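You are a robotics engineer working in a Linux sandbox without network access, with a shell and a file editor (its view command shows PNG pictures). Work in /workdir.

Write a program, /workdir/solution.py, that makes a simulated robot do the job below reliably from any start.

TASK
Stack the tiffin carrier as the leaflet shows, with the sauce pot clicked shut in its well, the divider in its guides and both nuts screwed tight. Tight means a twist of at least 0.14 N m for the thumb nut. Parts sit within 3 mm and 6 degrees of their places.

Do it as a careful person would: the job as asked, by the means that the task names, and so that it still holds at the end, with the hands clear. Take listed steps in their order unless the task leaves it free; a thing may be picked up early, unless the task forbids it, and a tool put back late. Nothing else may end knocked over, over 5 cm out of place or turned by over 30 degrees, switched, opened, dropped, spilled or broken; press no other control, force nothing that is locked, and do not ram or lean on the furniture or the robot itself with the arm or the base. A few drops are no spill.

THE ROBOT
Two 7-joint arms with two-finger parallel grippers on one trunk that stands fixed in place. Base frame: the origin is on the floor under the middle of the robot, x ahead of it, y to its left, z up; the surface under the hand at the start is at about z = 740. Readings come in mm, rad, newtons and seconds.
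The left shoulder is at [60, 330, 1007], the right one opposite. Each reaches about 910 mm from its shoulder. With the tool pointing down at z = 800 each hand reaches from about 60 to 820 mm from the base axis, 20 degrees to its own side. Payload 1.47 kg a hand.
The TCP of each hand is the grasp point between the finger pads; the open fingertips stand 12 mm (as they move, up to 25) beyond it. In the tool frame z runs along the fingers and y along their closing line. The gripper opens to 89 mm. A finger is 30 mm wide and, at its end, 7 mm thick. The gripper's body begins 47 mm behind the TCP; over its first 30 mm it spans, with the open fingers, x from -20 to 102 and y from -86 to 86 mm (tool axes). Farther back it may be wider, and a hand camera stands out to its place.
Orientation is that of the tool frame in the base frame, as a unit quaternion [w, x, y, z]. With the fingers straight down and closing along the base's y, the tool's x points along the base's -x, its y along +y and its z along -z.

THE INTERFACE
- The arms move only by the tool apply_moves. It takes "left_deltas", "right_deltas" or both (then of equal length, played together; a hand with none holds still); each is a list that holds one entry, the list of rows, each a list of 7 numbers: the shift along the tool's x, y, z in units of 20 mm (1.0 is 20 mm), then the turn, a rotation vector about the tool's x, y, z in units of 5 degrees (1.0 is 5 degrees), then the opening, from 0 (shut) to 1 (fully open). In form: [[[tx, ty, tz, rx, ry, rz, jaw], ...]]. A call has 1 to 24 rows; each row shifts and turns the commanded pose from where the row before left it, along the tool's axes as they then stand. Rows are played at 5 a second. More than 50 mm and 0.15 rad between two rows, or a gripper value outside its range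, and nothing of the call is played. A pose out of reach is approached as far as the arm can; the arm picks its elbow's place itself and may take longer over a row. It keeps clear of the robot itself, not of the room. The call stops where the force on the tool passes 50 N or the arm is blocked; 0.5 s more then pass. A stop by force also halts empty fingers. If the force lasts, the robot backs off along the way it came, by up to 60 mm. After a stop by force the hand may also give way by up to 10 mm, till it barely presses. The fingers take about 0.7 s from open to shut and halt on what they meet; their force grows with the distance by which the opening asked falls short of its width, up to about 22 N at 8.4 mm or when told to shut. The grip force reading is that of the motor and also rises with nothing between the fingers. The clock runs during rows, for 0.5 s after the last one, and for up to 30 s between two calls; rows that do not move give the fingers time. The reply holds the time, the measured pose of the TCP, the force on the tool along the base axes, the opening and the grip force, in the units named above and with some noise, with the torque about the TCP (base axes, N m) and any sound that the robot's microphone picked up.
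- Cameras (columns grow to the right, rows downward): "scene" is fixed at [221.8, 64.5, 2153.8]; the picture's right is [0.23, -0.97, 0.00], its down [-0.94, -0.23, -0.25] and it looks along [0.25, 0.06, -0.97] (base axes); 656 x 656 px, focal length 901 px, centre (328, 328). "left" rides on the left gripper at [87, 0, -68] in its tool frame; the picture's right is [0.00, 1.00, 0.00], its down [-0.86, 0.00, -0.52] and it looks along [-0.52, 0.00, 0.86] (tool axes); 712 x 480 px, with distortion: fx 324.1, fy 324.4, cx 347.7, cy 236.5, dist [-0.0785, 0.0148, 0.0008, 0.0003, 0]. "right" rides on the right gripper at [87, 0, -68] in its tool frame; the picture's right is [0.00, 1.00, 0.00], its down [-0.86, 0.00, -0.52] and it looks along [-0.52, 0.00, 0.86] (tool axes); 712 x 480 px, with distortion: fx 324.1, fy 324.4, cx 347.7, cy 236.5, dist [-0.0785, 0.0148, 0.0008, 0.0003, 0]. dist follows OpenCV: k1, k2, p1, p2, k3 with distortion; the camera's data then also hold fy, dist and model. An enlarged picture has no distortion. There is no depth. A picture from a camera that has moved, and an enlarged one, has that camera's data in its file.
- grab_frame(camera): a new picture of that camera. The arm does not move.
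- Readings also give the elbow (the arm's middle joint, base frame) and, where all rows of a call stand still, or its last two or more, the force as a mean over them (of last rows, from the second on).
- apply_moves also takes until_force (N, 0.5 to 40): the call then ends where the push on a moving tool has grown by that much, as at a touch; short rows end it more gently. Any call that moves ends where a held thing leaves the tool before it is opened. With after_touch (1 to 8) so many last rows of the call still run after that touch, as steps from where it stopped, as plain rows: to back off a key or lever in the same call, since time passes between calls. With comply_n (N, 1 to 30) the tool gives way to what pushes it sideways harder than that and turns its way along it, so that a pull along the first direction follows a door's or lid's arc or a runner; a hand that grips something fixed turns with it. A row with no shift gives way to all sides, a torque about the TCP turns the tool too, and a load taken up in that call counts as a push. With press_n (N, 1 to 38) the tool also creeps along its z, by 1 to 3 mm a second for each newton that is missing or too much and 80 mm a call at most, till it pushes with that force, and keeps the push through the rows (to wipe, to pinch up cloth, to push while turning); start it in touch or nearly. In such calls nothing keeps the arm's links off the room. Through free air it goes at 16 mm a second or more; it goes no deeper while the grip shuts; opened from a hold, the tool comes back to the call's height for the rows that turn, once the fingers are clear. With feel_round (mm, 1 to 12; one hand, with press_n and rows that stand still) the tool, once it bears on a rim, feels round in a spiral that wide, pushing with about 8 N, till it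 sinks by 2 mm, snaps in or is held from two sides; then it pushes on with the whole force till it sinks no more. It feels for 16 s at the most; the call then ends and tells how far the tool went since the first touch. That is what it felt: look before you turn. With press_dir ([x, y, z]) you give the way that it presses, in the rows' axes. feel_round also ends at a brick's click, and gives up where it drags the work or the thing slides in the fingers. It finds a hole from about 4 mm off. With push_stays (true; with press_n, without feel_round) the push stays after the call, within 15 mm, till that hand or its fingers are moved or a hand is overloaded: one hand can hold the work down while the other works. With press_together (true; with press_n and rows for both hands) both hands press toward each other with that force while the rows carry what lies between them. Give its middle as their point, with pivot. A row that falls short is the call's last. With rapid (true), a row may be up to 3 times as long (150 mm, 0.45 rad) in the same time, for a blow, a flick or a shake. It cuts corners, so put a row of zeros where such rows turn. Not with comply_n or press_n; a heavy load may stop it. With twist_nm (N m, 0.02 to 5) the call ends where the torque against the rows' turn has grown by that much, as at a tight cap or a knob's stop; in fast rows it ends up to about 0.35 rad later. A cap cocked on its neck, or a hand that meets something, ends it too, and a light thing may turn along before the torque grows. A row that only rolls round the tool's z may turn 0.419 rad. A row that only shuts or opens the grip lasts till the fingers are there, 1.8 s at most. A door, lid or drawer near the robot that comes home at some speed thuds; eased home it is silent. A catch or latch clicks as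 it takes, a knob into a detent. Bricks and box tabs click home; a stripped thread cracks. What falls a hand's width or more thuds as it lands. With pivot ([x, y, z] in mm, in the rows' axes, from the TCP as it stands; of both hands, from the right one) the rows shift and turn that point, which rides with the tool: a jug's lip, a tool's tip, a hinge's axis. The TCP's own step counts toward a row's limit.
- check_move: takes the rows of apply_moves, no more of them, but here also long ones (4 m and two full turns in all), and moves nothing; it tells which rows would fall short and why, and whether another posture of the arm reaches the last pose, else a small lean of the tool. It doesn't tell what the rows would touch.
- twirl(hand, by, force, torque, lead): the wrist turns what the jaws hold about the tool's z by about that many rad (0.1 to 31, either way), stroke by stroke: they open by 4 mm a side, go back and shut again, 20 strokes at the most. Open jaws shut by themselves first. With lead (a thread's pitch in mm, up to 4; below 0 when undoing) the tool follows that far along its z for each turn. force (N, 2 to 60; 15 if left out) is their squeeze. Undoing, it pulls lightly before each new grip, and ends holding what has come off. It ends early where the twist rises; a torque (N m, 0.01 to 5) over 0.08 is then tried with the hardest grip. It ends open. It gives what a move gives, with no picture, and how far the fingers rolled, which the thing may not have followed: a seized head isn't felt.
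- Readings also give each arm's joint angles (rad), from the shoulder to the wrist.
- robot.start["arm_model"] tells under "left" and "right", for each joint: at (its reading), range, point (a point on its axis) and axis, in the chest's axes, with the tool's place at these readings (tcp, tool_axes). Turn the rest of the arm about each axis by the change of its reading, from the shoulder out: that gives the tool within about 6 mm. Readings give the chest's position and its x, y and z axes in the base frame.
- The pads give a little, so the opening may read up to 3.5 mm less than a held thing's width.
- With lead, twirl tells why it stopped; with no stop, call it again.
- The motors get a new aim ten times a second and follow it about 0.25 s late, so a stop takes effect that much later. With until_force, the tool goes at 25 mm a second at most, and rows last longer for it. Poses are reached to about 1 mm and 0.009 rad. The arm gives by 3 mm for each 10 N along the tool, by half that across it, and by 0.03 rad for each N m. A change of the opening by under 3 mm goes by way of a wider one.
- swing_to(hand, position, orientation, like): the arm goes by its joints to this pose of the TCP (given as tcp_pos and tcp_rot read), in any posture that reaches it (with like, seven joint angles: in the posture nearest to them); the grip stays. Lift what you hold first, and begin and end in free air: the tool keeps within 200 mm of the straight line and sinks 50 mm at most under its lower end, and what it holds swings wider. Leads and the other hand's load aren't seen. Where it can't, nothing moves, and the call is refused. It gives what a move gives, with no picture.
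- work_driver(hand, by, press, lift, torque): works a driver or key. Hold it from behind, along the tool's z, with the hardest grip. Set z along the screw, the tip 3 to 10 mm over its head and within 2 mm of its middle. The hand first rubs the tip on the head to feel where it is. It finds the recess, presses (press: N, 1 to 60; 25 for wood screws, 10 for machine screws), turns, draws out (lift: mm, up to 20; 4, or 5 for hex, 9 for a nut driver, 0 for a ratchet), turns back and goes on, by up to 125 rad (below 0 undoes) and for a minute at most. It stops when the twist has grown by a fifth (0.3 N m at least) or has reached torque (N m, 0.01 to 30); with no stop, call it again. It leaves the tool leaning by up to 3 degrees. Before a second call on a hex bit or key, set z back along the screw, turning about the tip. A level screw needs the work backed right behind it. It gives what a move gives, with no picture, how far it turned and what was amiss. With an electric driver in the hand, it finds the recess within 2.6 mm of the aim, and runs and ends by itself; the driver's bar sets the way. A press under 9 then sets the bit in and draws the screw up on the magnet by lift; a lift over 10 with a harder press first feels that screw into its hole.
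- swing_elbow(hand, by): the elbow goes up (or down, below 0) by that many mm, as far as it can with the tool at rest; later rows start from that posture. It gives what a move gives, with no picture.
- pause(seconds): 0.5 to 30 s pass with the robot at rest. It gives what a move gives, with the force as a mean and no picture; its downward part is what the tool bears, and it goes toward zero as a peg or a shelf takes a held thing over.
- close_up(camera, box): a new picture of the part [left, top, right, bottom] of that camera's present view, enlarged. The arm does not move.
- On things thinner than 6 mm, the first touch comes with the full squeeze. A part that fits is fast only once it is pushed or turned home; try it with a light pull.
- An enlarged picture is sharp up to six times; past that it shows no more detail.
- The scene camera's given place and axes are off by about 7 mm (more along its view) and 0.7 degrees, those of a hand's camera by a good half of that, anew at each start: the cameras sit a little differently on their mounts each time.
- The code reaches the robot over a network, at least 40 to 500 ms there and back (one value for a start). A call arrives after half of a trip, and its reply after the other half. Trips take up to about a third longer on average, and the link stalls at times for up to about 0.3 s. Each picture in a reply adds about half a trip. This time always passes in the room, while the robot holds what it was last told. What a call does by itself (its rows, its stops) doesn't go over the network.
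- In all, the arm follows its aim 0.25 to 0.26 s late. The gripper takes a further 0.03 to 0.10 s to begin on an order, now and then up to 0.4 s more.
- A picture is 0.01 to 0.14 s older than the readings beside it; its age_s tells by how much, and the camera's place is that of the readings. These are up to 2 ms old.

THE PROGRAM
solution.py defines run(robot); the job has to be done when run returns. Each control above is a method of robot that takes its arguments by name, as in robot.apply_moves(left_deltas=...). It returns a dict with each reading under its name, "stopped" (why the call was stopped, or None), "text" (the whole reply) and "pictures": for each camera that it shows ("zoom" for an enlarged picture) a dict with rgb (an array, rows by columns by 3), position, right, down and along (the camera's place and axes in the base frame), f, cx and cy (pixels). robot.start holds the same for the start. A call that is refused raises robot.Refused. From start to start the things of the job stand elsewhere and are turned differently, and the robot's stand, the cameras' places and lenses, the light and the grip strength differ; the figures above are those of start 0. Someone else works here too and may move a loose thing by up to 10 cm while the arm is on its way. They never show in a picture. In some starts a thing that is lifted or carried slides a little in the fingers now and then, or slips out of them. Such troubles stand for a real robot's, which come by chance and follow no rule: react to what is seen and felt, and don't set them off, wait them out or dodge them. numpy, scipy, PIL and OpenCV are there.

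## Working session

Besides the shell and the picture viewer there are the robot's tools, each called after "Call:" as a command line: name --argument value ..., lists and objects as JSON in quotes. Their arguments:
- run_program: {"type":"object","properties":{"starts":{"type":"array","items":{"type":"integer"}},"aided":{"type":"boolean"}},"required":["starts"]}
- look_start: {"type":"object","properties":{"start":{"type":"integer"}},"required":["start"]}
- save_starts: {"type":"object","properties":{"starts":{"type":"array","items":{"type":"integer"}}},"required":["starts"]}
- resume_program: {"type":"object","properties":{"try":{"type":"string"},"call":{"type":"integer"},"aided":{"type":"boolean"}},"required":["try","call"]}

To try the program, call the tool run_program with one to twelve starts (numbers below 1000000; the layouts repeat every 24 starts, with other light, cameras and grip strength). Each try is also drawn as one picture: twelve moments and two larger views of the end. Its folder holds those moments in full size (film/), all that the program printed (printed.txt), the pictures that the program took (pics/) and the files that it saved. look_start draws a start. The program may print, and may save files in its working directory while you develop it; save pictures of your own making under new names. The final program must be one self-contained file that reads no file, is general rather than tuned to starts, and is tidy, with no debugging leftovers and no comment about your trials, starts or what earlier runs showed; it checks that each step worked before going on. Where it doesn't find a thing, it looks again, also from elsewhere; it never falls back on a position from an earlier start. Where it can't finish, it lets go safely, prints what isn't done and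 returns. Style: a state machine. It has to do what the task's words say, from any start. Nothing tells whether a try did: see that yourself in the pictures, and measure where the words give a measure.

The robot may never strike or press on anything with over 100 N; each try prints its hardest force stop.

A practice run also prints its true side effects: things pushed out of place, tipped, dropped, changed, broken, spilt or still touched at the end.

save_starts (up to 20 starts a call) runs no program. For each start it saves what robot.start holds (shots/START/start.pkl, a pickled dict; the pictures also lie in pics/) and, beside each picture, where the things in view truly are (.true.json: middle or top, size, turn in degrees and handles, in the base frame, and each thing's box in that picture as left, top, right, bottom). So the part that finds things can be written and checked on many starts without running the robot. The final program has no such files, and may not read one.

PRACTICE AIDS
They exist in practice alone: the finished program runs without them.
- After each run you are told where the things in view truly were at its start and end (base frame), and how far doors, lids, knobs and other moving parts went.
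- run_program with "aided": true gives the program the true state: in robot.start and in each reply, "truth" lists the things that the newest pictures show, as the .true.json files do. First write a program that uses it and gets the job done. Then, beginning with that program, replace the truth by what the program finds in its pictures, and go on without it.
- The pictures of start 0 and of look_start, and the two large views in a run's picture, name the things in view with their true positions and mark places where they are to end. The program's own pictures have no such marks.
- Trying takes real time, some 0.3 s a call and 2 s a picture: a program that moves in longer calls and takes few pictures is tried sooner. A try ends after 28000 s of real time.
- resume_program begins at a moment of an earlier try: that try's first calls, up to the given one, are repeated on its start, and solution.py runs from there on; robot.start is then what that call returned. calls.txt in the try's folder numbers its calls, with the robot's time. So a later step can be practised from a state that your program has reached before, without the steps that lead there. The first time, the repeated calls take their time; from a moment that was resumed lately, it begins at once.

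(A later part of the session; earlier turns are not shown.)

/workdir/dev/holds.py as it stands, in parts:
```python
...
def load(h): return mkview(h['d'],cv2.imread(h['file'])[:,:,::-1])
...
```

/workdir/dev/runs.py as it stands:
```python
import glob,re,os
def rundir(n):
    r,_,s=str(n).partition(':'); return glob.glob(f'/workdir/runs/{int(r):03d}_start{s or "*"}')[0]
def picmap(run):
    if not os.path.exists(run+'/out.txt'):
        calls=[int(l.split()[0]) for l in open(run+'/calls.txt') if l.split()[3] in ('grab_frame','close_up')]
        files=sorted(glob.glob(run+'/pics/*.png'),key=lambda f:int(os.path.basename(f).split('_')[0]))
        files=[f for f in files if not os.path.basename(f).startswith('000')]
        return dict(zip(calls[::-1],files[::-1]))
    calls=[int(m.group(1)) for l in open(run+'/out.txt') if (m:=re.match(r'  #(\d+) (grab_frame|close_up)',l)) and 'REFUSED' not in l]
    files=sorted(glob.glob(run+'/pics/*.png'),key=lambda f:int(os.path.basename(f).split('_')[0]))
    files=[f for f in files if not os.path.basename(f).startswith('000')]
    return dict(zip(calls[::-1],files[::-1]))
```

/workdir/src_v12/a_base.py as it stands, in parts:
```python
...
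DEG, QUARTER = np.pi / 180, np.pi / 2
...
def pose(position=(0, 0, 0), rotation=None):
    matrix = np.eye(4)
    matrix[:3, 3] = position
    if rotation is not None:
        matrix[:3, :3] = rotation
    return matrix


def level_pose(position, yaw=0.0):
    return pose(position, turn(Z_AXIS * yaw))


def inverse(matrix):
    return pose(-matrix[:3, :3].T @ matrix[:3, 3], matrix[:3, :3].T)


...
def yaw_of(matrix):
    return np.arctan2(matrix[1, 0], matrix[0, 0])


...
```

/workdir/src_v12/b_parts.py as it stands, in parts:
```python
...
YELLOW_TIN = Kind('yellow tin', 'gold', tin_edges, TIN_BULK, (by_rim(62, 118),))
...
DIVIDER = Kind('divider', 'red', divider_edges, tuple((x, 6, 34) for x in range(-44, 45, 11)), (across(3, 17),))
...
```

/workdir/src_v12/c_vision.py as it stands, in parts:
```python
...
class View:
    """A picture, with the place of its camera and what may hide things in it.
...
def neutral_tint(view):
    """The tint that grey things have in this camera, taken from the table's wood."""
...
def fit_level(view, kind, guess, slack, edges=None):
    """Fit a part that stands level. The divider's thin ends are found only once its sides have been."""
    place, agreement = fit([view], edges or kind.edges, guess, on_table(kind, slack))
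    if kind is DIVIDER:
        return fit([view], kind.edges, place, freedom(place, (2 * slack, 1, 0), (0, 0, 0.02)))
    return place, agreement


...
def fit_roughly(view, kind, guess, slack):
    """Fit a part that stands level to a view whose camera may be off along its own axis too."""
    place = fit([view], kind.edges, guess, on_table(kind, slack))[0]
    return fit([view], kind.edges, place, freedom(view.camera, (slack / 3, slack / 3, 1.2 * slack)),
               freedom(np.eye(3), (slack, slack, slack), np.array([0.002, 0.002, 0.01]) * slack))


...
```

View /workdir/dev/o2.png

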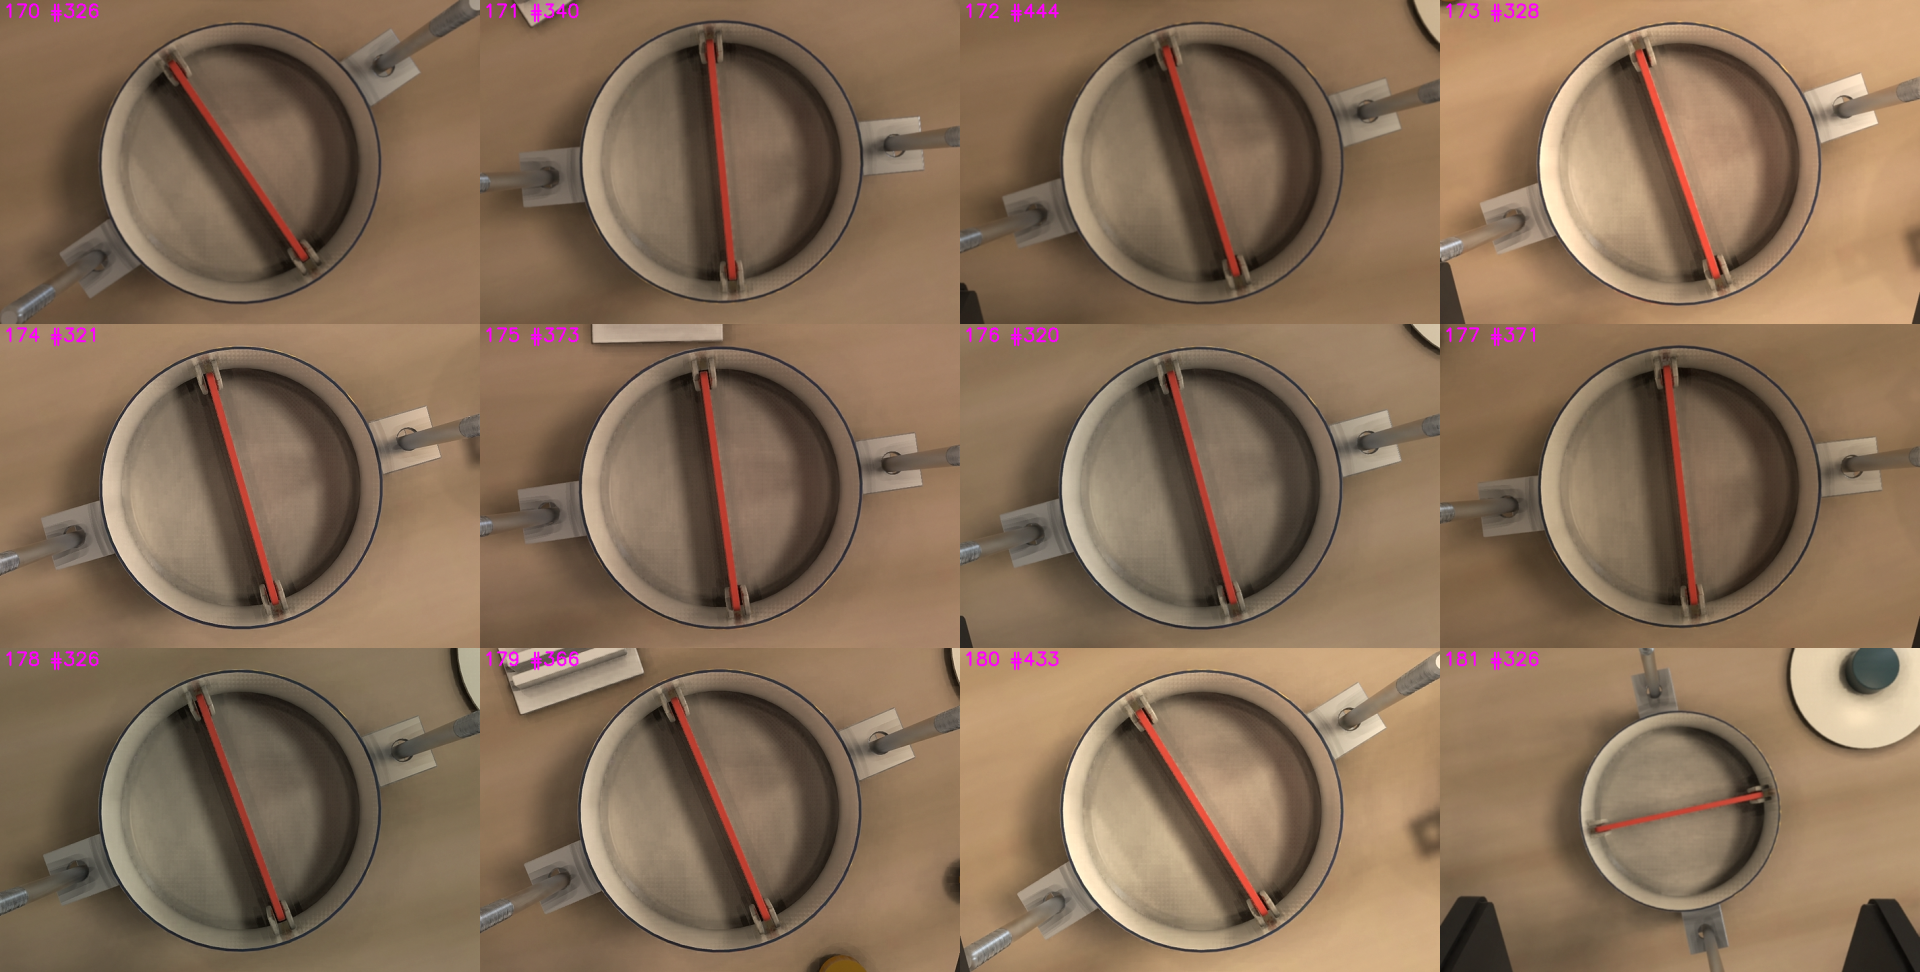

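View /workdir/dev/o.png

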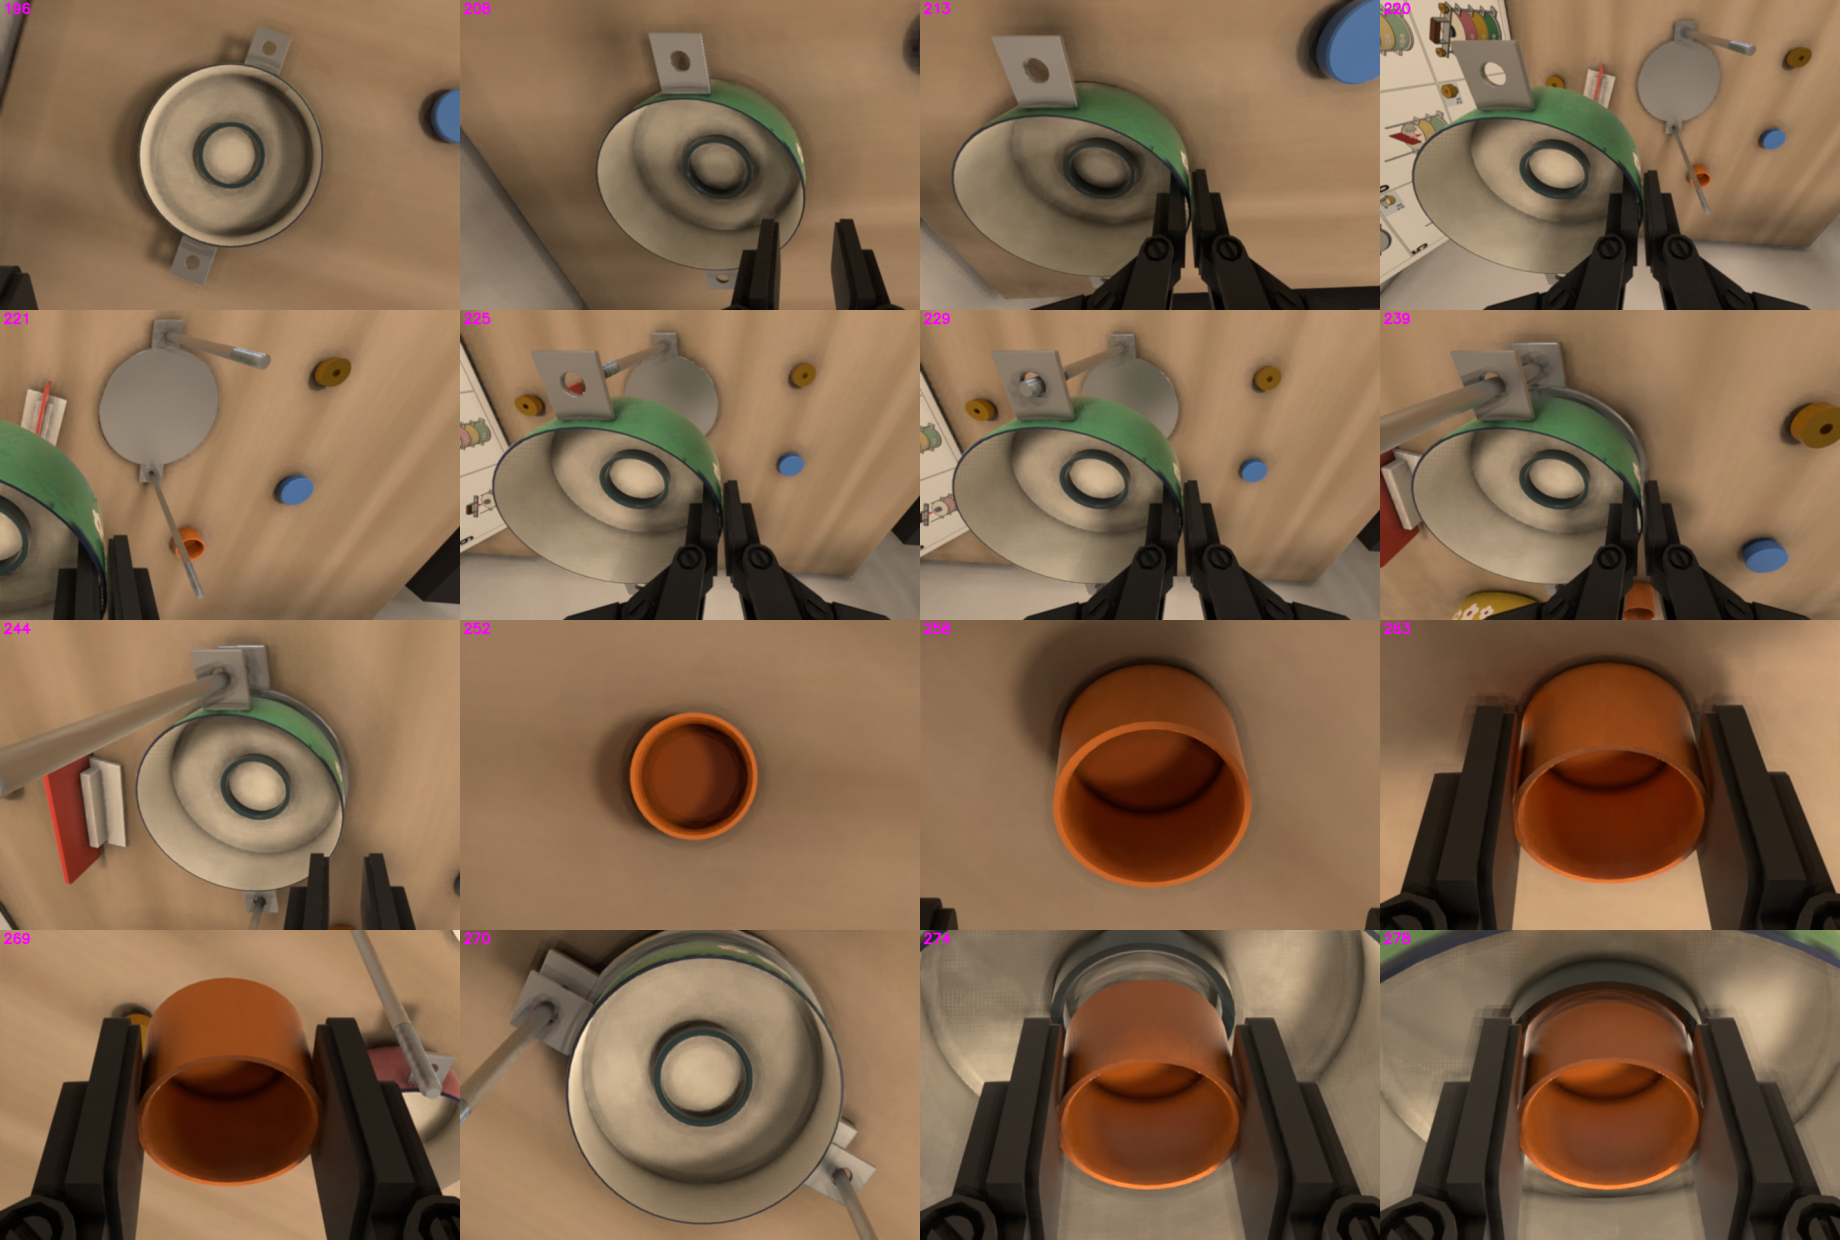

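```bash
cd /workdir; python3 dev/sh.py 036:172 $(python3 - <<'EOF'
exec(open('/workdir/dev/runs.py').read())
pm=picmap(rundir('036:172')); print(*[n for n in sorted(pm) if 310<n<385 and 'zoom' in pm[n]][:12])
EOF
) c4 w400
cat > dev/fin2.py <<'EOF'
exec(open('/workdir/dev/ld.py').read()); import json
def rawview(pm,n):
    j=json.load(open(pm[n][:-4]+'.json')); j['rgb']=cv2.imread(pm[n])[:,:,::-1].copy()
    cam=pose(j['position'],Rotation.from_matrix(np.column_stack([j[k] for k in('right','down','along')])).as_matrix())
    return j,cam
def neutral_of(run):
    j,cam=rawview({0:run+'/pics/000_left.png'},0); return neutral_tint(View(j,cam,(0.,0.)))
if __name__=='__main__':
  for a in sys.argv[2:]:
    s,n=a.split(':'); n=int(n); run=rundir(sys.argv[1]+':'+s); pm=picmap(run)
    _,cw=rawview(pm,n-1); j,cam=rawview(pm,n); v=View(j,cam,neutral_of(run))
    c=cw[:3,3]+280*cw[:3,2]
    best=max((fit_roughly(v,YELLOW_TIN,level_pose([*c[:2],789],y*DEG),8) for y in range(0,180,9)),key=lambda f:f[1])
    tin=best[0]; seat=tin@level_pose((0,0,4),QUARTER); p,ag=fit_level(v,DIVIDER,seat,4); d=inverse(seat)@p
    print(s,'tin',round(best[1],2),'divider off',d[:2,3],'deg',round(yaw_of(d)/DEG,1),round(ag,2))
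EOF
python3 dev/fin2.py 036 170:326 171:340 172:444 173:328 174:321 175:373 176:320 177:371 178:326 179:366 180:433 181:326; sed -n 36,72p src/b_parts.py
```

```text
170 tin 0.84 divider off [-1.33 -0.11] deg -0.1 0.93
171 tin 0.88 divider off [-0.23  0.03] deg 0.4 0.93
172 tin 0.84 divider off [-6.81 -1.32] deg -0.4 0.11
173 tin 0.84 divider off [ 0.83 -0.52] deg 0.3 0.89
174 tin 0.96 divider off [-6.74  1.8 ] deg 1.9 0.14
175 tin 0.96 divider off [-6.72 -0.36] deg -0.3 0.09
176 tin 0.84 divider off [0.71 0.55] deg 0.2 0.93
177 tin 0.85 divider off [0.07 0.44] deg 0.1 0.93
178 tin 0.96 divider off [-6.79  1.1 ] deg 0.3 0.14
179 tin 0.95 divider off [-6.69 -1.86] deg -1.5 0.16
180 tin 0.86 divider off [ 1.28 -0.37] deg 0.3 0.95
181 tin 0.86 divider off [1.35 0.39] deg 0.2 0.91
    """The span of angles of an upright cylinder's side that the eye sees."""
    middle = np.arctan2(eye[1], eye[0] - x)
    half = np.arccos(min(1.0, radius / max(np.hypot(eye[0] - x, eye[1]), 1e-6)))
    return middle - half, middle + half


def flanks(eye, radius, bottom, top, colour, count, x=0.0):
    sides = [np.array([np.cos(a), np.sin(a), 0.0]) for a in facing(eye, radius, x)]
    return [segment(side * radius + [x, 0, bottom], side * radius + [x, 0, top], side, colour, count)
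            for side in sides]


def cylinder(eye, radius, bottom, top, colour):
    first, last = facing(eye, radius)
    edges = [arc(radius, top, colour, 36, (last, first + 2 * np.pi))]
    if last - first > 0.3:
        edges.append(arc(radius, bottom, colour, 24, (first, last)))
    if np.hypot(eye[0], eye[1]) > 0.4 * eye[2] + radius:
        edges += flanks(eye, radius, bottom, top, colour, 4)
    return edges


def from_the_side(eye):
    return eye[2] < 0.6 * np.hypot(eye[0], eye[1])


def lug(side, start, end, half_width, z, holed=True):
    """A flat steel end that reaches along x, with the post's hole in it."""
    edges = [segment([side * end, 1 - half_width, z], [side * end, half_width - 1, z],
                     X_AXIS * side, 'steel')]
    edges += [segment([side * start, y * half_width, z], [side * (end - 1), y * half_width, z],
                      Y_AXIS * y, 'steel') for y in (-1, 1)]
    if holed:
        edges.append(arc(HOLE_RADIUS, z, 'steel', 18, x=side * POST_X, hollow=True))
    return edges
```

View /workdir/dev/o.png

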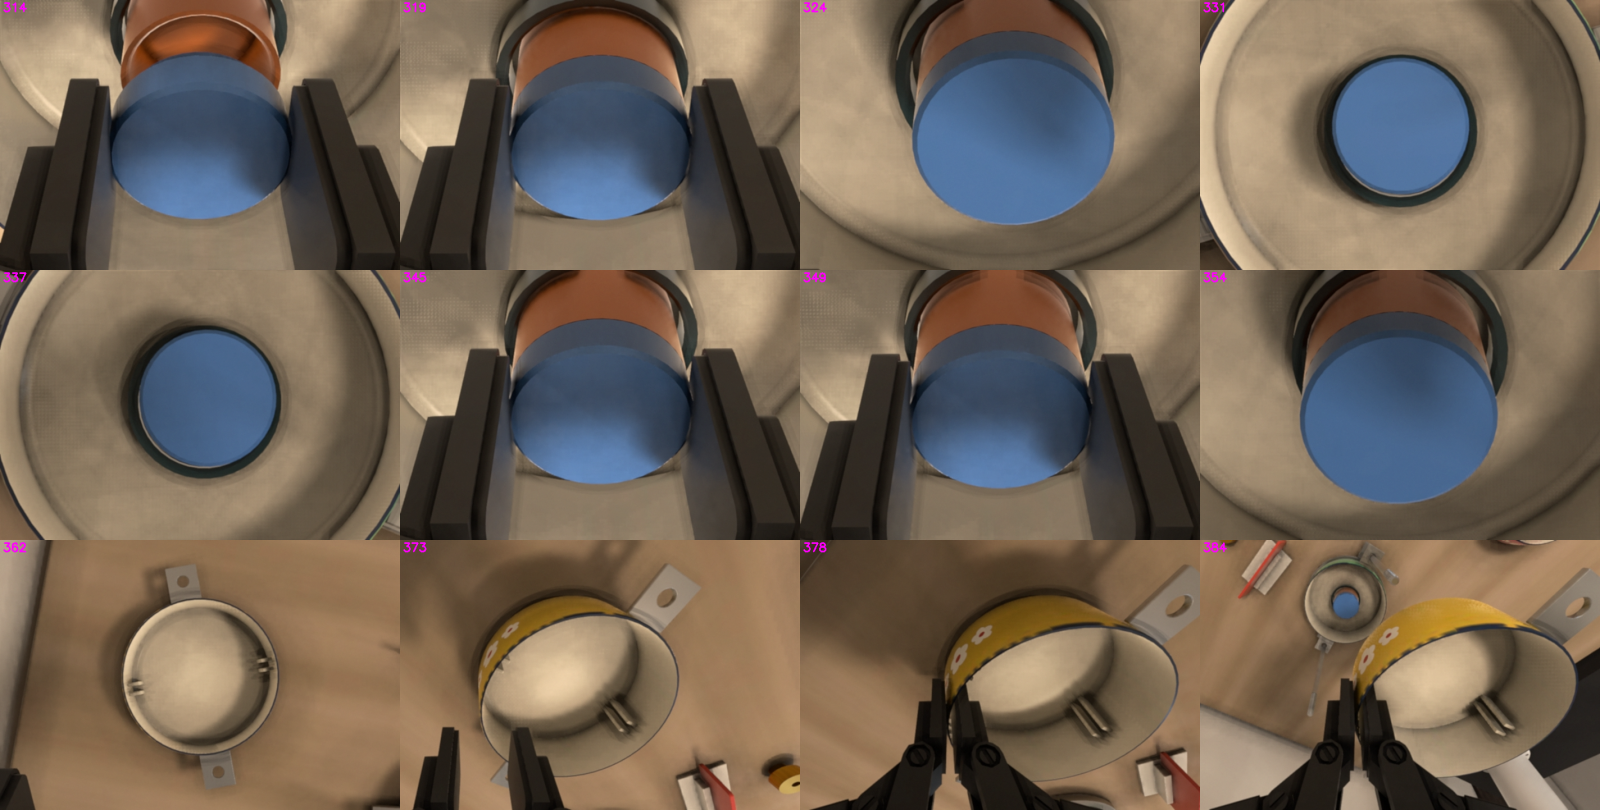

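```bash
cd /workdir; python3 - <<'EOF'
s=open('/workdir/dev/fin2.py').read()
s=s.replace("key=lambda f:f[1])","key=lambda f:f[1]+fit_level(v,DIVIDER,f[0]@level_pose((0,0,4),QUARTER),4)[1] if f[1]>0.7 else 0)")
open('/workdir/dev/fin2.py','w').write(s)
EOF
python3 dev/fin2.py 036 172:444 174:321 175:373 178:326 179:366; grep -l NUT dev/x*.py; cat dev/x9.py | head -50; sed -n 215,262p src/c_vision.py; cat src/d_room.py | sed -n 1,127p
```

```text
172 tin 0.79 divider off [-1.67 -0.14] deg -0.2 0.96
174 tin 0.9 divider off [1.26 0.39] deg 0.1 0.93
175 tin 0.87 divider off [ 1.08 -0.44] deg -0.1 0.95
178 tin 0.87 divider off [-0.73  0.59] deg 0.1 1.0
179 tin 0.9 divider off [0.28 0.61] deg 0.1 0.91
dev/x4.py
dev/x5b.py
dev/x6.py
dev/x7.py
def exp(job):
    job.room.find_wall(job.left.camera.view(job.left.camera.shot)); job.right.park(); a=job.left; a.rise(); q0=a.reading('joint angles'); print('Q0',q0)
    def go(q):
        q=np.array(q,float); T=a.linkage.forward(q)[0]
        try: a.call('swing_to',hand='left',position=T[:3,3].tolist(),like=q.tolist(),orientation=np.roll(Rotation.from_matrix(T[:3,:3]).as_quat(),1).tolist())
        except Trouble as e: print('!!',e)
        print('   want',q,'got',a.reading('joint angles'))
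    def post(first,q2,total=0.35,el=1.8,roll=0.9): return [first,q2,total-first,el,0,np.pi-el,roll]
    go(post(q0[0],0))
    go(post(1.9,0.1))
    go(post(-1.2,-0.1))
    go(post(1.9,0,el=1.9))
    go(post(-1.2,0,el=1.8))
    go(post(0.3,0,el=1.9))
    go(post(1.9,0,el=1.8))
    go(post(1.9,0.3))
    go(post(-1.2,-0.1))
    go(post(0.3,0.05))
    go(post(1.9,0.1))
EXPERIMENT=exp


# For parts found by their colour: its height, the range of length and width, and the filled share.
BLOB_SHAPES = {
    POT: (12.5, (30, 70), (27, 46), 0.5), STOPPER: (10, (30, 50), (28, 44), 0.6),
    NUT: (12, (20, 42), (15, 33), 0.55), LID: (15, (27, 58), (24, 42), 0.5),
    HANDLE: (35, (50, 80), (10, 38), 0.55), DIVIDER: (18, (75, 150), (1.5, 55), 0.3),
}
HOLDER_FLOOR = 4.0


def spot_by_colour(view, kind, floor):
    """Rough poses of the parts of a kind that stand on the height `floor`."""
    found = []
    z, lengths, widths, filled = BLOB_SHAPES[kind]
    for middle, yaw, length, width, area in Plan(view, floor + z).blobs(kind.colour, 15 if kind is DIVIDER else 0):
        place = level_pose([*middle[:2], floor + (HOLDER_FLOOR if kind is DIVIDER else 0)], yaw)
        if (lengths[0] < length < lengths[1] and widths[0] < width < widths[1]
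                and area > filled * length * width and surroundings_fit(view, kind, place)):
            found.append(place)
    return found


def surroundings_fit(view, kind, place):
    if kind is LID:
        on_it, beside = (view.share(moved(place, ring(radius, 6)), 'cream') for radius in (42, 68))
        return on_it > 0.6 and beside < on_it - 0.35
    around = moved(place, ring(kind.radius + 12, kind.height / 2))
    return view.share(around, kind.colour) < 0.2 and view.share(around, 'table') > 0.3


def spot_carrier(view, stacked):
    """Rough poses of the frame under these parts, given as (kind, pose): by its handle, or its top tin."""
    kind, top = [(kind, place[2, 3]) for kind, place in stacked if kind in (*TINS, HANDLE)][-1]
    if kind is HANDLE:
        return [raised(place, TABLE_Z - top) for place in spot_by_colour(view, HANDLE, top)]
    found = []
    for middle in Plan(view, top + TIN_HEIGHT).discs(TIN_INSIDE):
        yaw, score = ear_yaw(view, middle - Z_AXIS * (TIN_HEIGHT - EAR_TOP))
        if score > 0.25:
            found.append(level_pose([*middle[:2], TABLE_Z], yaw))
    return found


def edge_points(edges, place, eye):
    return moved(place, np.vstack([edge.points for edge in edges(moved(inverse(place), eye))]))



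# ---------------------------------------------------------------------------------------- room

LOOSE_TOP = 48.0
LEAFLET_LEAN = 0.5


def carried(place, balls):
    """Balls, given as (x, y, z, radius) in the frame of a thing, with that thing at `place`."""
    return np.column_stack([moved(place, balls[:, :3]), balls[:, 3]])


def hand_balls(opening):
    """The gripper, its camera and the wrist as balls in the tool's frame."""
    half, tip = opening / 2, tip_reach(opening)
    knee_y, knee_z = np.interp(opening, (0, 45, 89), (43, 60, 74)), np.interp(opening, (0, 45, 89), (-44, -50, -66))
    balls = [(0, 0, -68, 22), (-42, 0, -95, 23), (92, 0, -76, 19), (74, 0, -90, 8), (60, 0, -100, 8),
             (46, 0, -110, 8), (0, 0, -175, 46), (0, 0, -215, 46), (0, 0, -250, 46)]
    for side in (-1, 1):
        balls += [(x, side * (half + 4), tip - 4, 4.5) for x in (-11, 0, 11)]
        balls += [(x, side * (half + 6), tip - back, 6.5) for x in (-9, 0, 9) for back in (14, 24, 34)]
        balls += [(0, side * (half + 9), tip - 48, 13), (0, side * knee_y, knee_z, 13),
                  (0, side * (half + 9 + knee_y) / 2, (tip - 48 + knee_z) / 2, 12),
                  (0, side * 30, -68, 22), (0, side * 23, -95, 28), (0, side * 14, -130, 37)]
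    return np.array(balls, float)


def load_balls(kind, hold):
    """A held part as balls in the tool's frame."""
    balls = []
    for x, radius, top in kind.bulk:
        size = min(radius, max(top / 2, 6))
        spots = ring(radius - size, top / 2, 12) if radius > size + 2 else np.array([[0, 0, top / 2]])
        balls += [(*centre, size) for centre in moved(hold, spots + X_AXIS * x)]
    return np.array(balls)


class Room:
    """What an arm must keep clear of: the wall, the leaflet, loose things and the carrier."""
    CELL = 4.0

    def __init__(self):
        self.cells = grid_points(WORK_X, WORK_Y, TABLE_Z, self.CELL)
        self.taken = np.zeros(self.cells.shape[:2], bool)
        self.gap_to_loose = self.gap_to_tall = np.full(self.taken.shape, 1e3)
        self.wall_y = WORK_Y[1]
        self.pillars = np.zeros((0, 4))

    def _table(self, view):
        """Which cells the view shows, and which of them as bare table."""
        rgb = ndimage.uniform_filter(view.sample(view.project(self.cells)), (2, 2, 1))
        seen = view.shows(self.cells)
        return seen, seen & (view.likeness(rgb, 'table') > 0.3)

    def _gaps(self, mask):
        return ndimage.distance_transform_edt(~mask) * self.CELL - self.CELL / 2

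    def find_wall(self, view):
        seen, table = self._table(view)
        ys = self.cells[0, :, 1]
        ends = (seen.sum(0) > 15) & (table.sum(0) < 0.15 * seen.sum(0)) & (ys > view.eye[1])
        if ends.any():
            self.wall_y = ys[ends][0]

    def note(self, views, within=None):
        """Take over what these views show of the table, or only the part (middle, radius) of it."""
        seen, table = (np.any(maps, 0) for maps in zip(*map(self._table, views)))
        if within is not None:
            seen &= np.linalg.norm(self.cells[..., :2] - within[0][:2], axis=-1) < within[1]
        self.taken[seen] = ndimage.binary_opening(~table, np.ones((2, 2)))[seen]
        self.gap_to_loose = self._gaps(self.taken)

    def find_leaflet(self, views):
        """Mark the wide patches at the back of the table as tall."""
        table = np.any([self._table(view)[1] for view in views], 0)
        back = ~ndimage.binary_opening(table, np.ones((4, 4))) & (self.cells[..., 0] > 800)
        tall = ndimage.binary_opening(np.pad(back, ((0, 30), (0, 0)), 'edge'), np.ones((30, 36)))[:-30]
        self.gap_to_tall = self._gaps(tall & (self.cells[..., 1] < self.wall_y - 30))

    def is_open_table(self, point):
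        """Whether a loose part could stand here."""
        x, y = point[:2]
        return (self._lookup(self.gap_to_tall, x, y) > 0 and y < self.wall_y
                and all(np.hypot(x - px, y - py) > radius for px, py, radius, _ in self.pillars))

    def clear(self, kind, place, view):
        """Forget the patch that this part covers in the view, so that the fingers may go there."""
        margin = 24.0 if kind is DIVIDER else 9.0
        for x, radius, top in kind.bulk:
            for z in (0, top / 2, top):
                middle = moved(place, [x, 0, z])
                scale = (view.eye[2] - TABLE_Z) / (view.eye[2] - middle[2])
                shadow = view.eye + scale * (middle - view.eye)
                self.taken &= np.linalg.norm(self.cells - shadow, axis=-1) > scale * radius + margin
        self.gap_to_loose = self._gaps(self.taken)

    def set_carrier(self, frame, stacked):
        """Let the frame and the parts on it, given as (kind, pose), stand in the way."""
        self.pillars = np.array([(*moved(place, [x, 0, 0])[:2], radius, place[2, 3] + top)
                                 for kind, place in [(FRAME, frame), *stacked] for x, radius, top in kind.bulk])

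    def _lookup(self, gaps, x, y):
        rows = np.clip(np.rint((x - WORK_X[0]) / self.CELL).astype(int), 0, gaps.shape[0] - 1)
        columns = np.clip(np.rint((y - WORK_Y[0]) / self.CELL).astype(int), 0, gaps.shape[1] - 1)
        return gaps[rows, columns]

    def free_round(self, points):
        """The width of bare table round each point."""
        x, y = points[..., 0], points[..., 1]
        gaps = [self._lookup(self.gap_to_loose, x, y), self.wall_y - y]
        gaps += [np.hypot(x - px, y - py) - radius for px, py, radius, _ in self.pillars]
        return np.minimum.reduce(gaps)

    def gap(self, balls, loose=True, lowest_pillar=0.0):
        """The least gap between the room and balls given as (x, y, z, radius)."""
        x, y, z, radii = balls.T
        gaps = [self.wall_y - y, self._lookup(self.gap_to_tall, x - LEAFLET_LEAN * (z - TABLE_Z), y)]
        if loose:
            gaps.append(np.maximum(self._lookup(self.gap_to_loose, x, y), z - TABLE_Z - LOOSE_TOP))
        for px, py, radius, top in self.pillars[self.pillars[:, 3] > lowest_pillar]:
            beside, above = np.hypot(x - px, y - py) - radius, z - top
            gaps.append(np.hypot(np.maximum(beside, 0), np.maximum(above, 0)))
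        return float((np.minimum.reduce(gaps) - radii).min())

    def clearance(self, tools, balls, **options):
        """The least gap round balls that ride on the tool, at any of these poses."""
        return self.gap(np.vstack([carried(tool, balls) for tool in tools]), **options)
```

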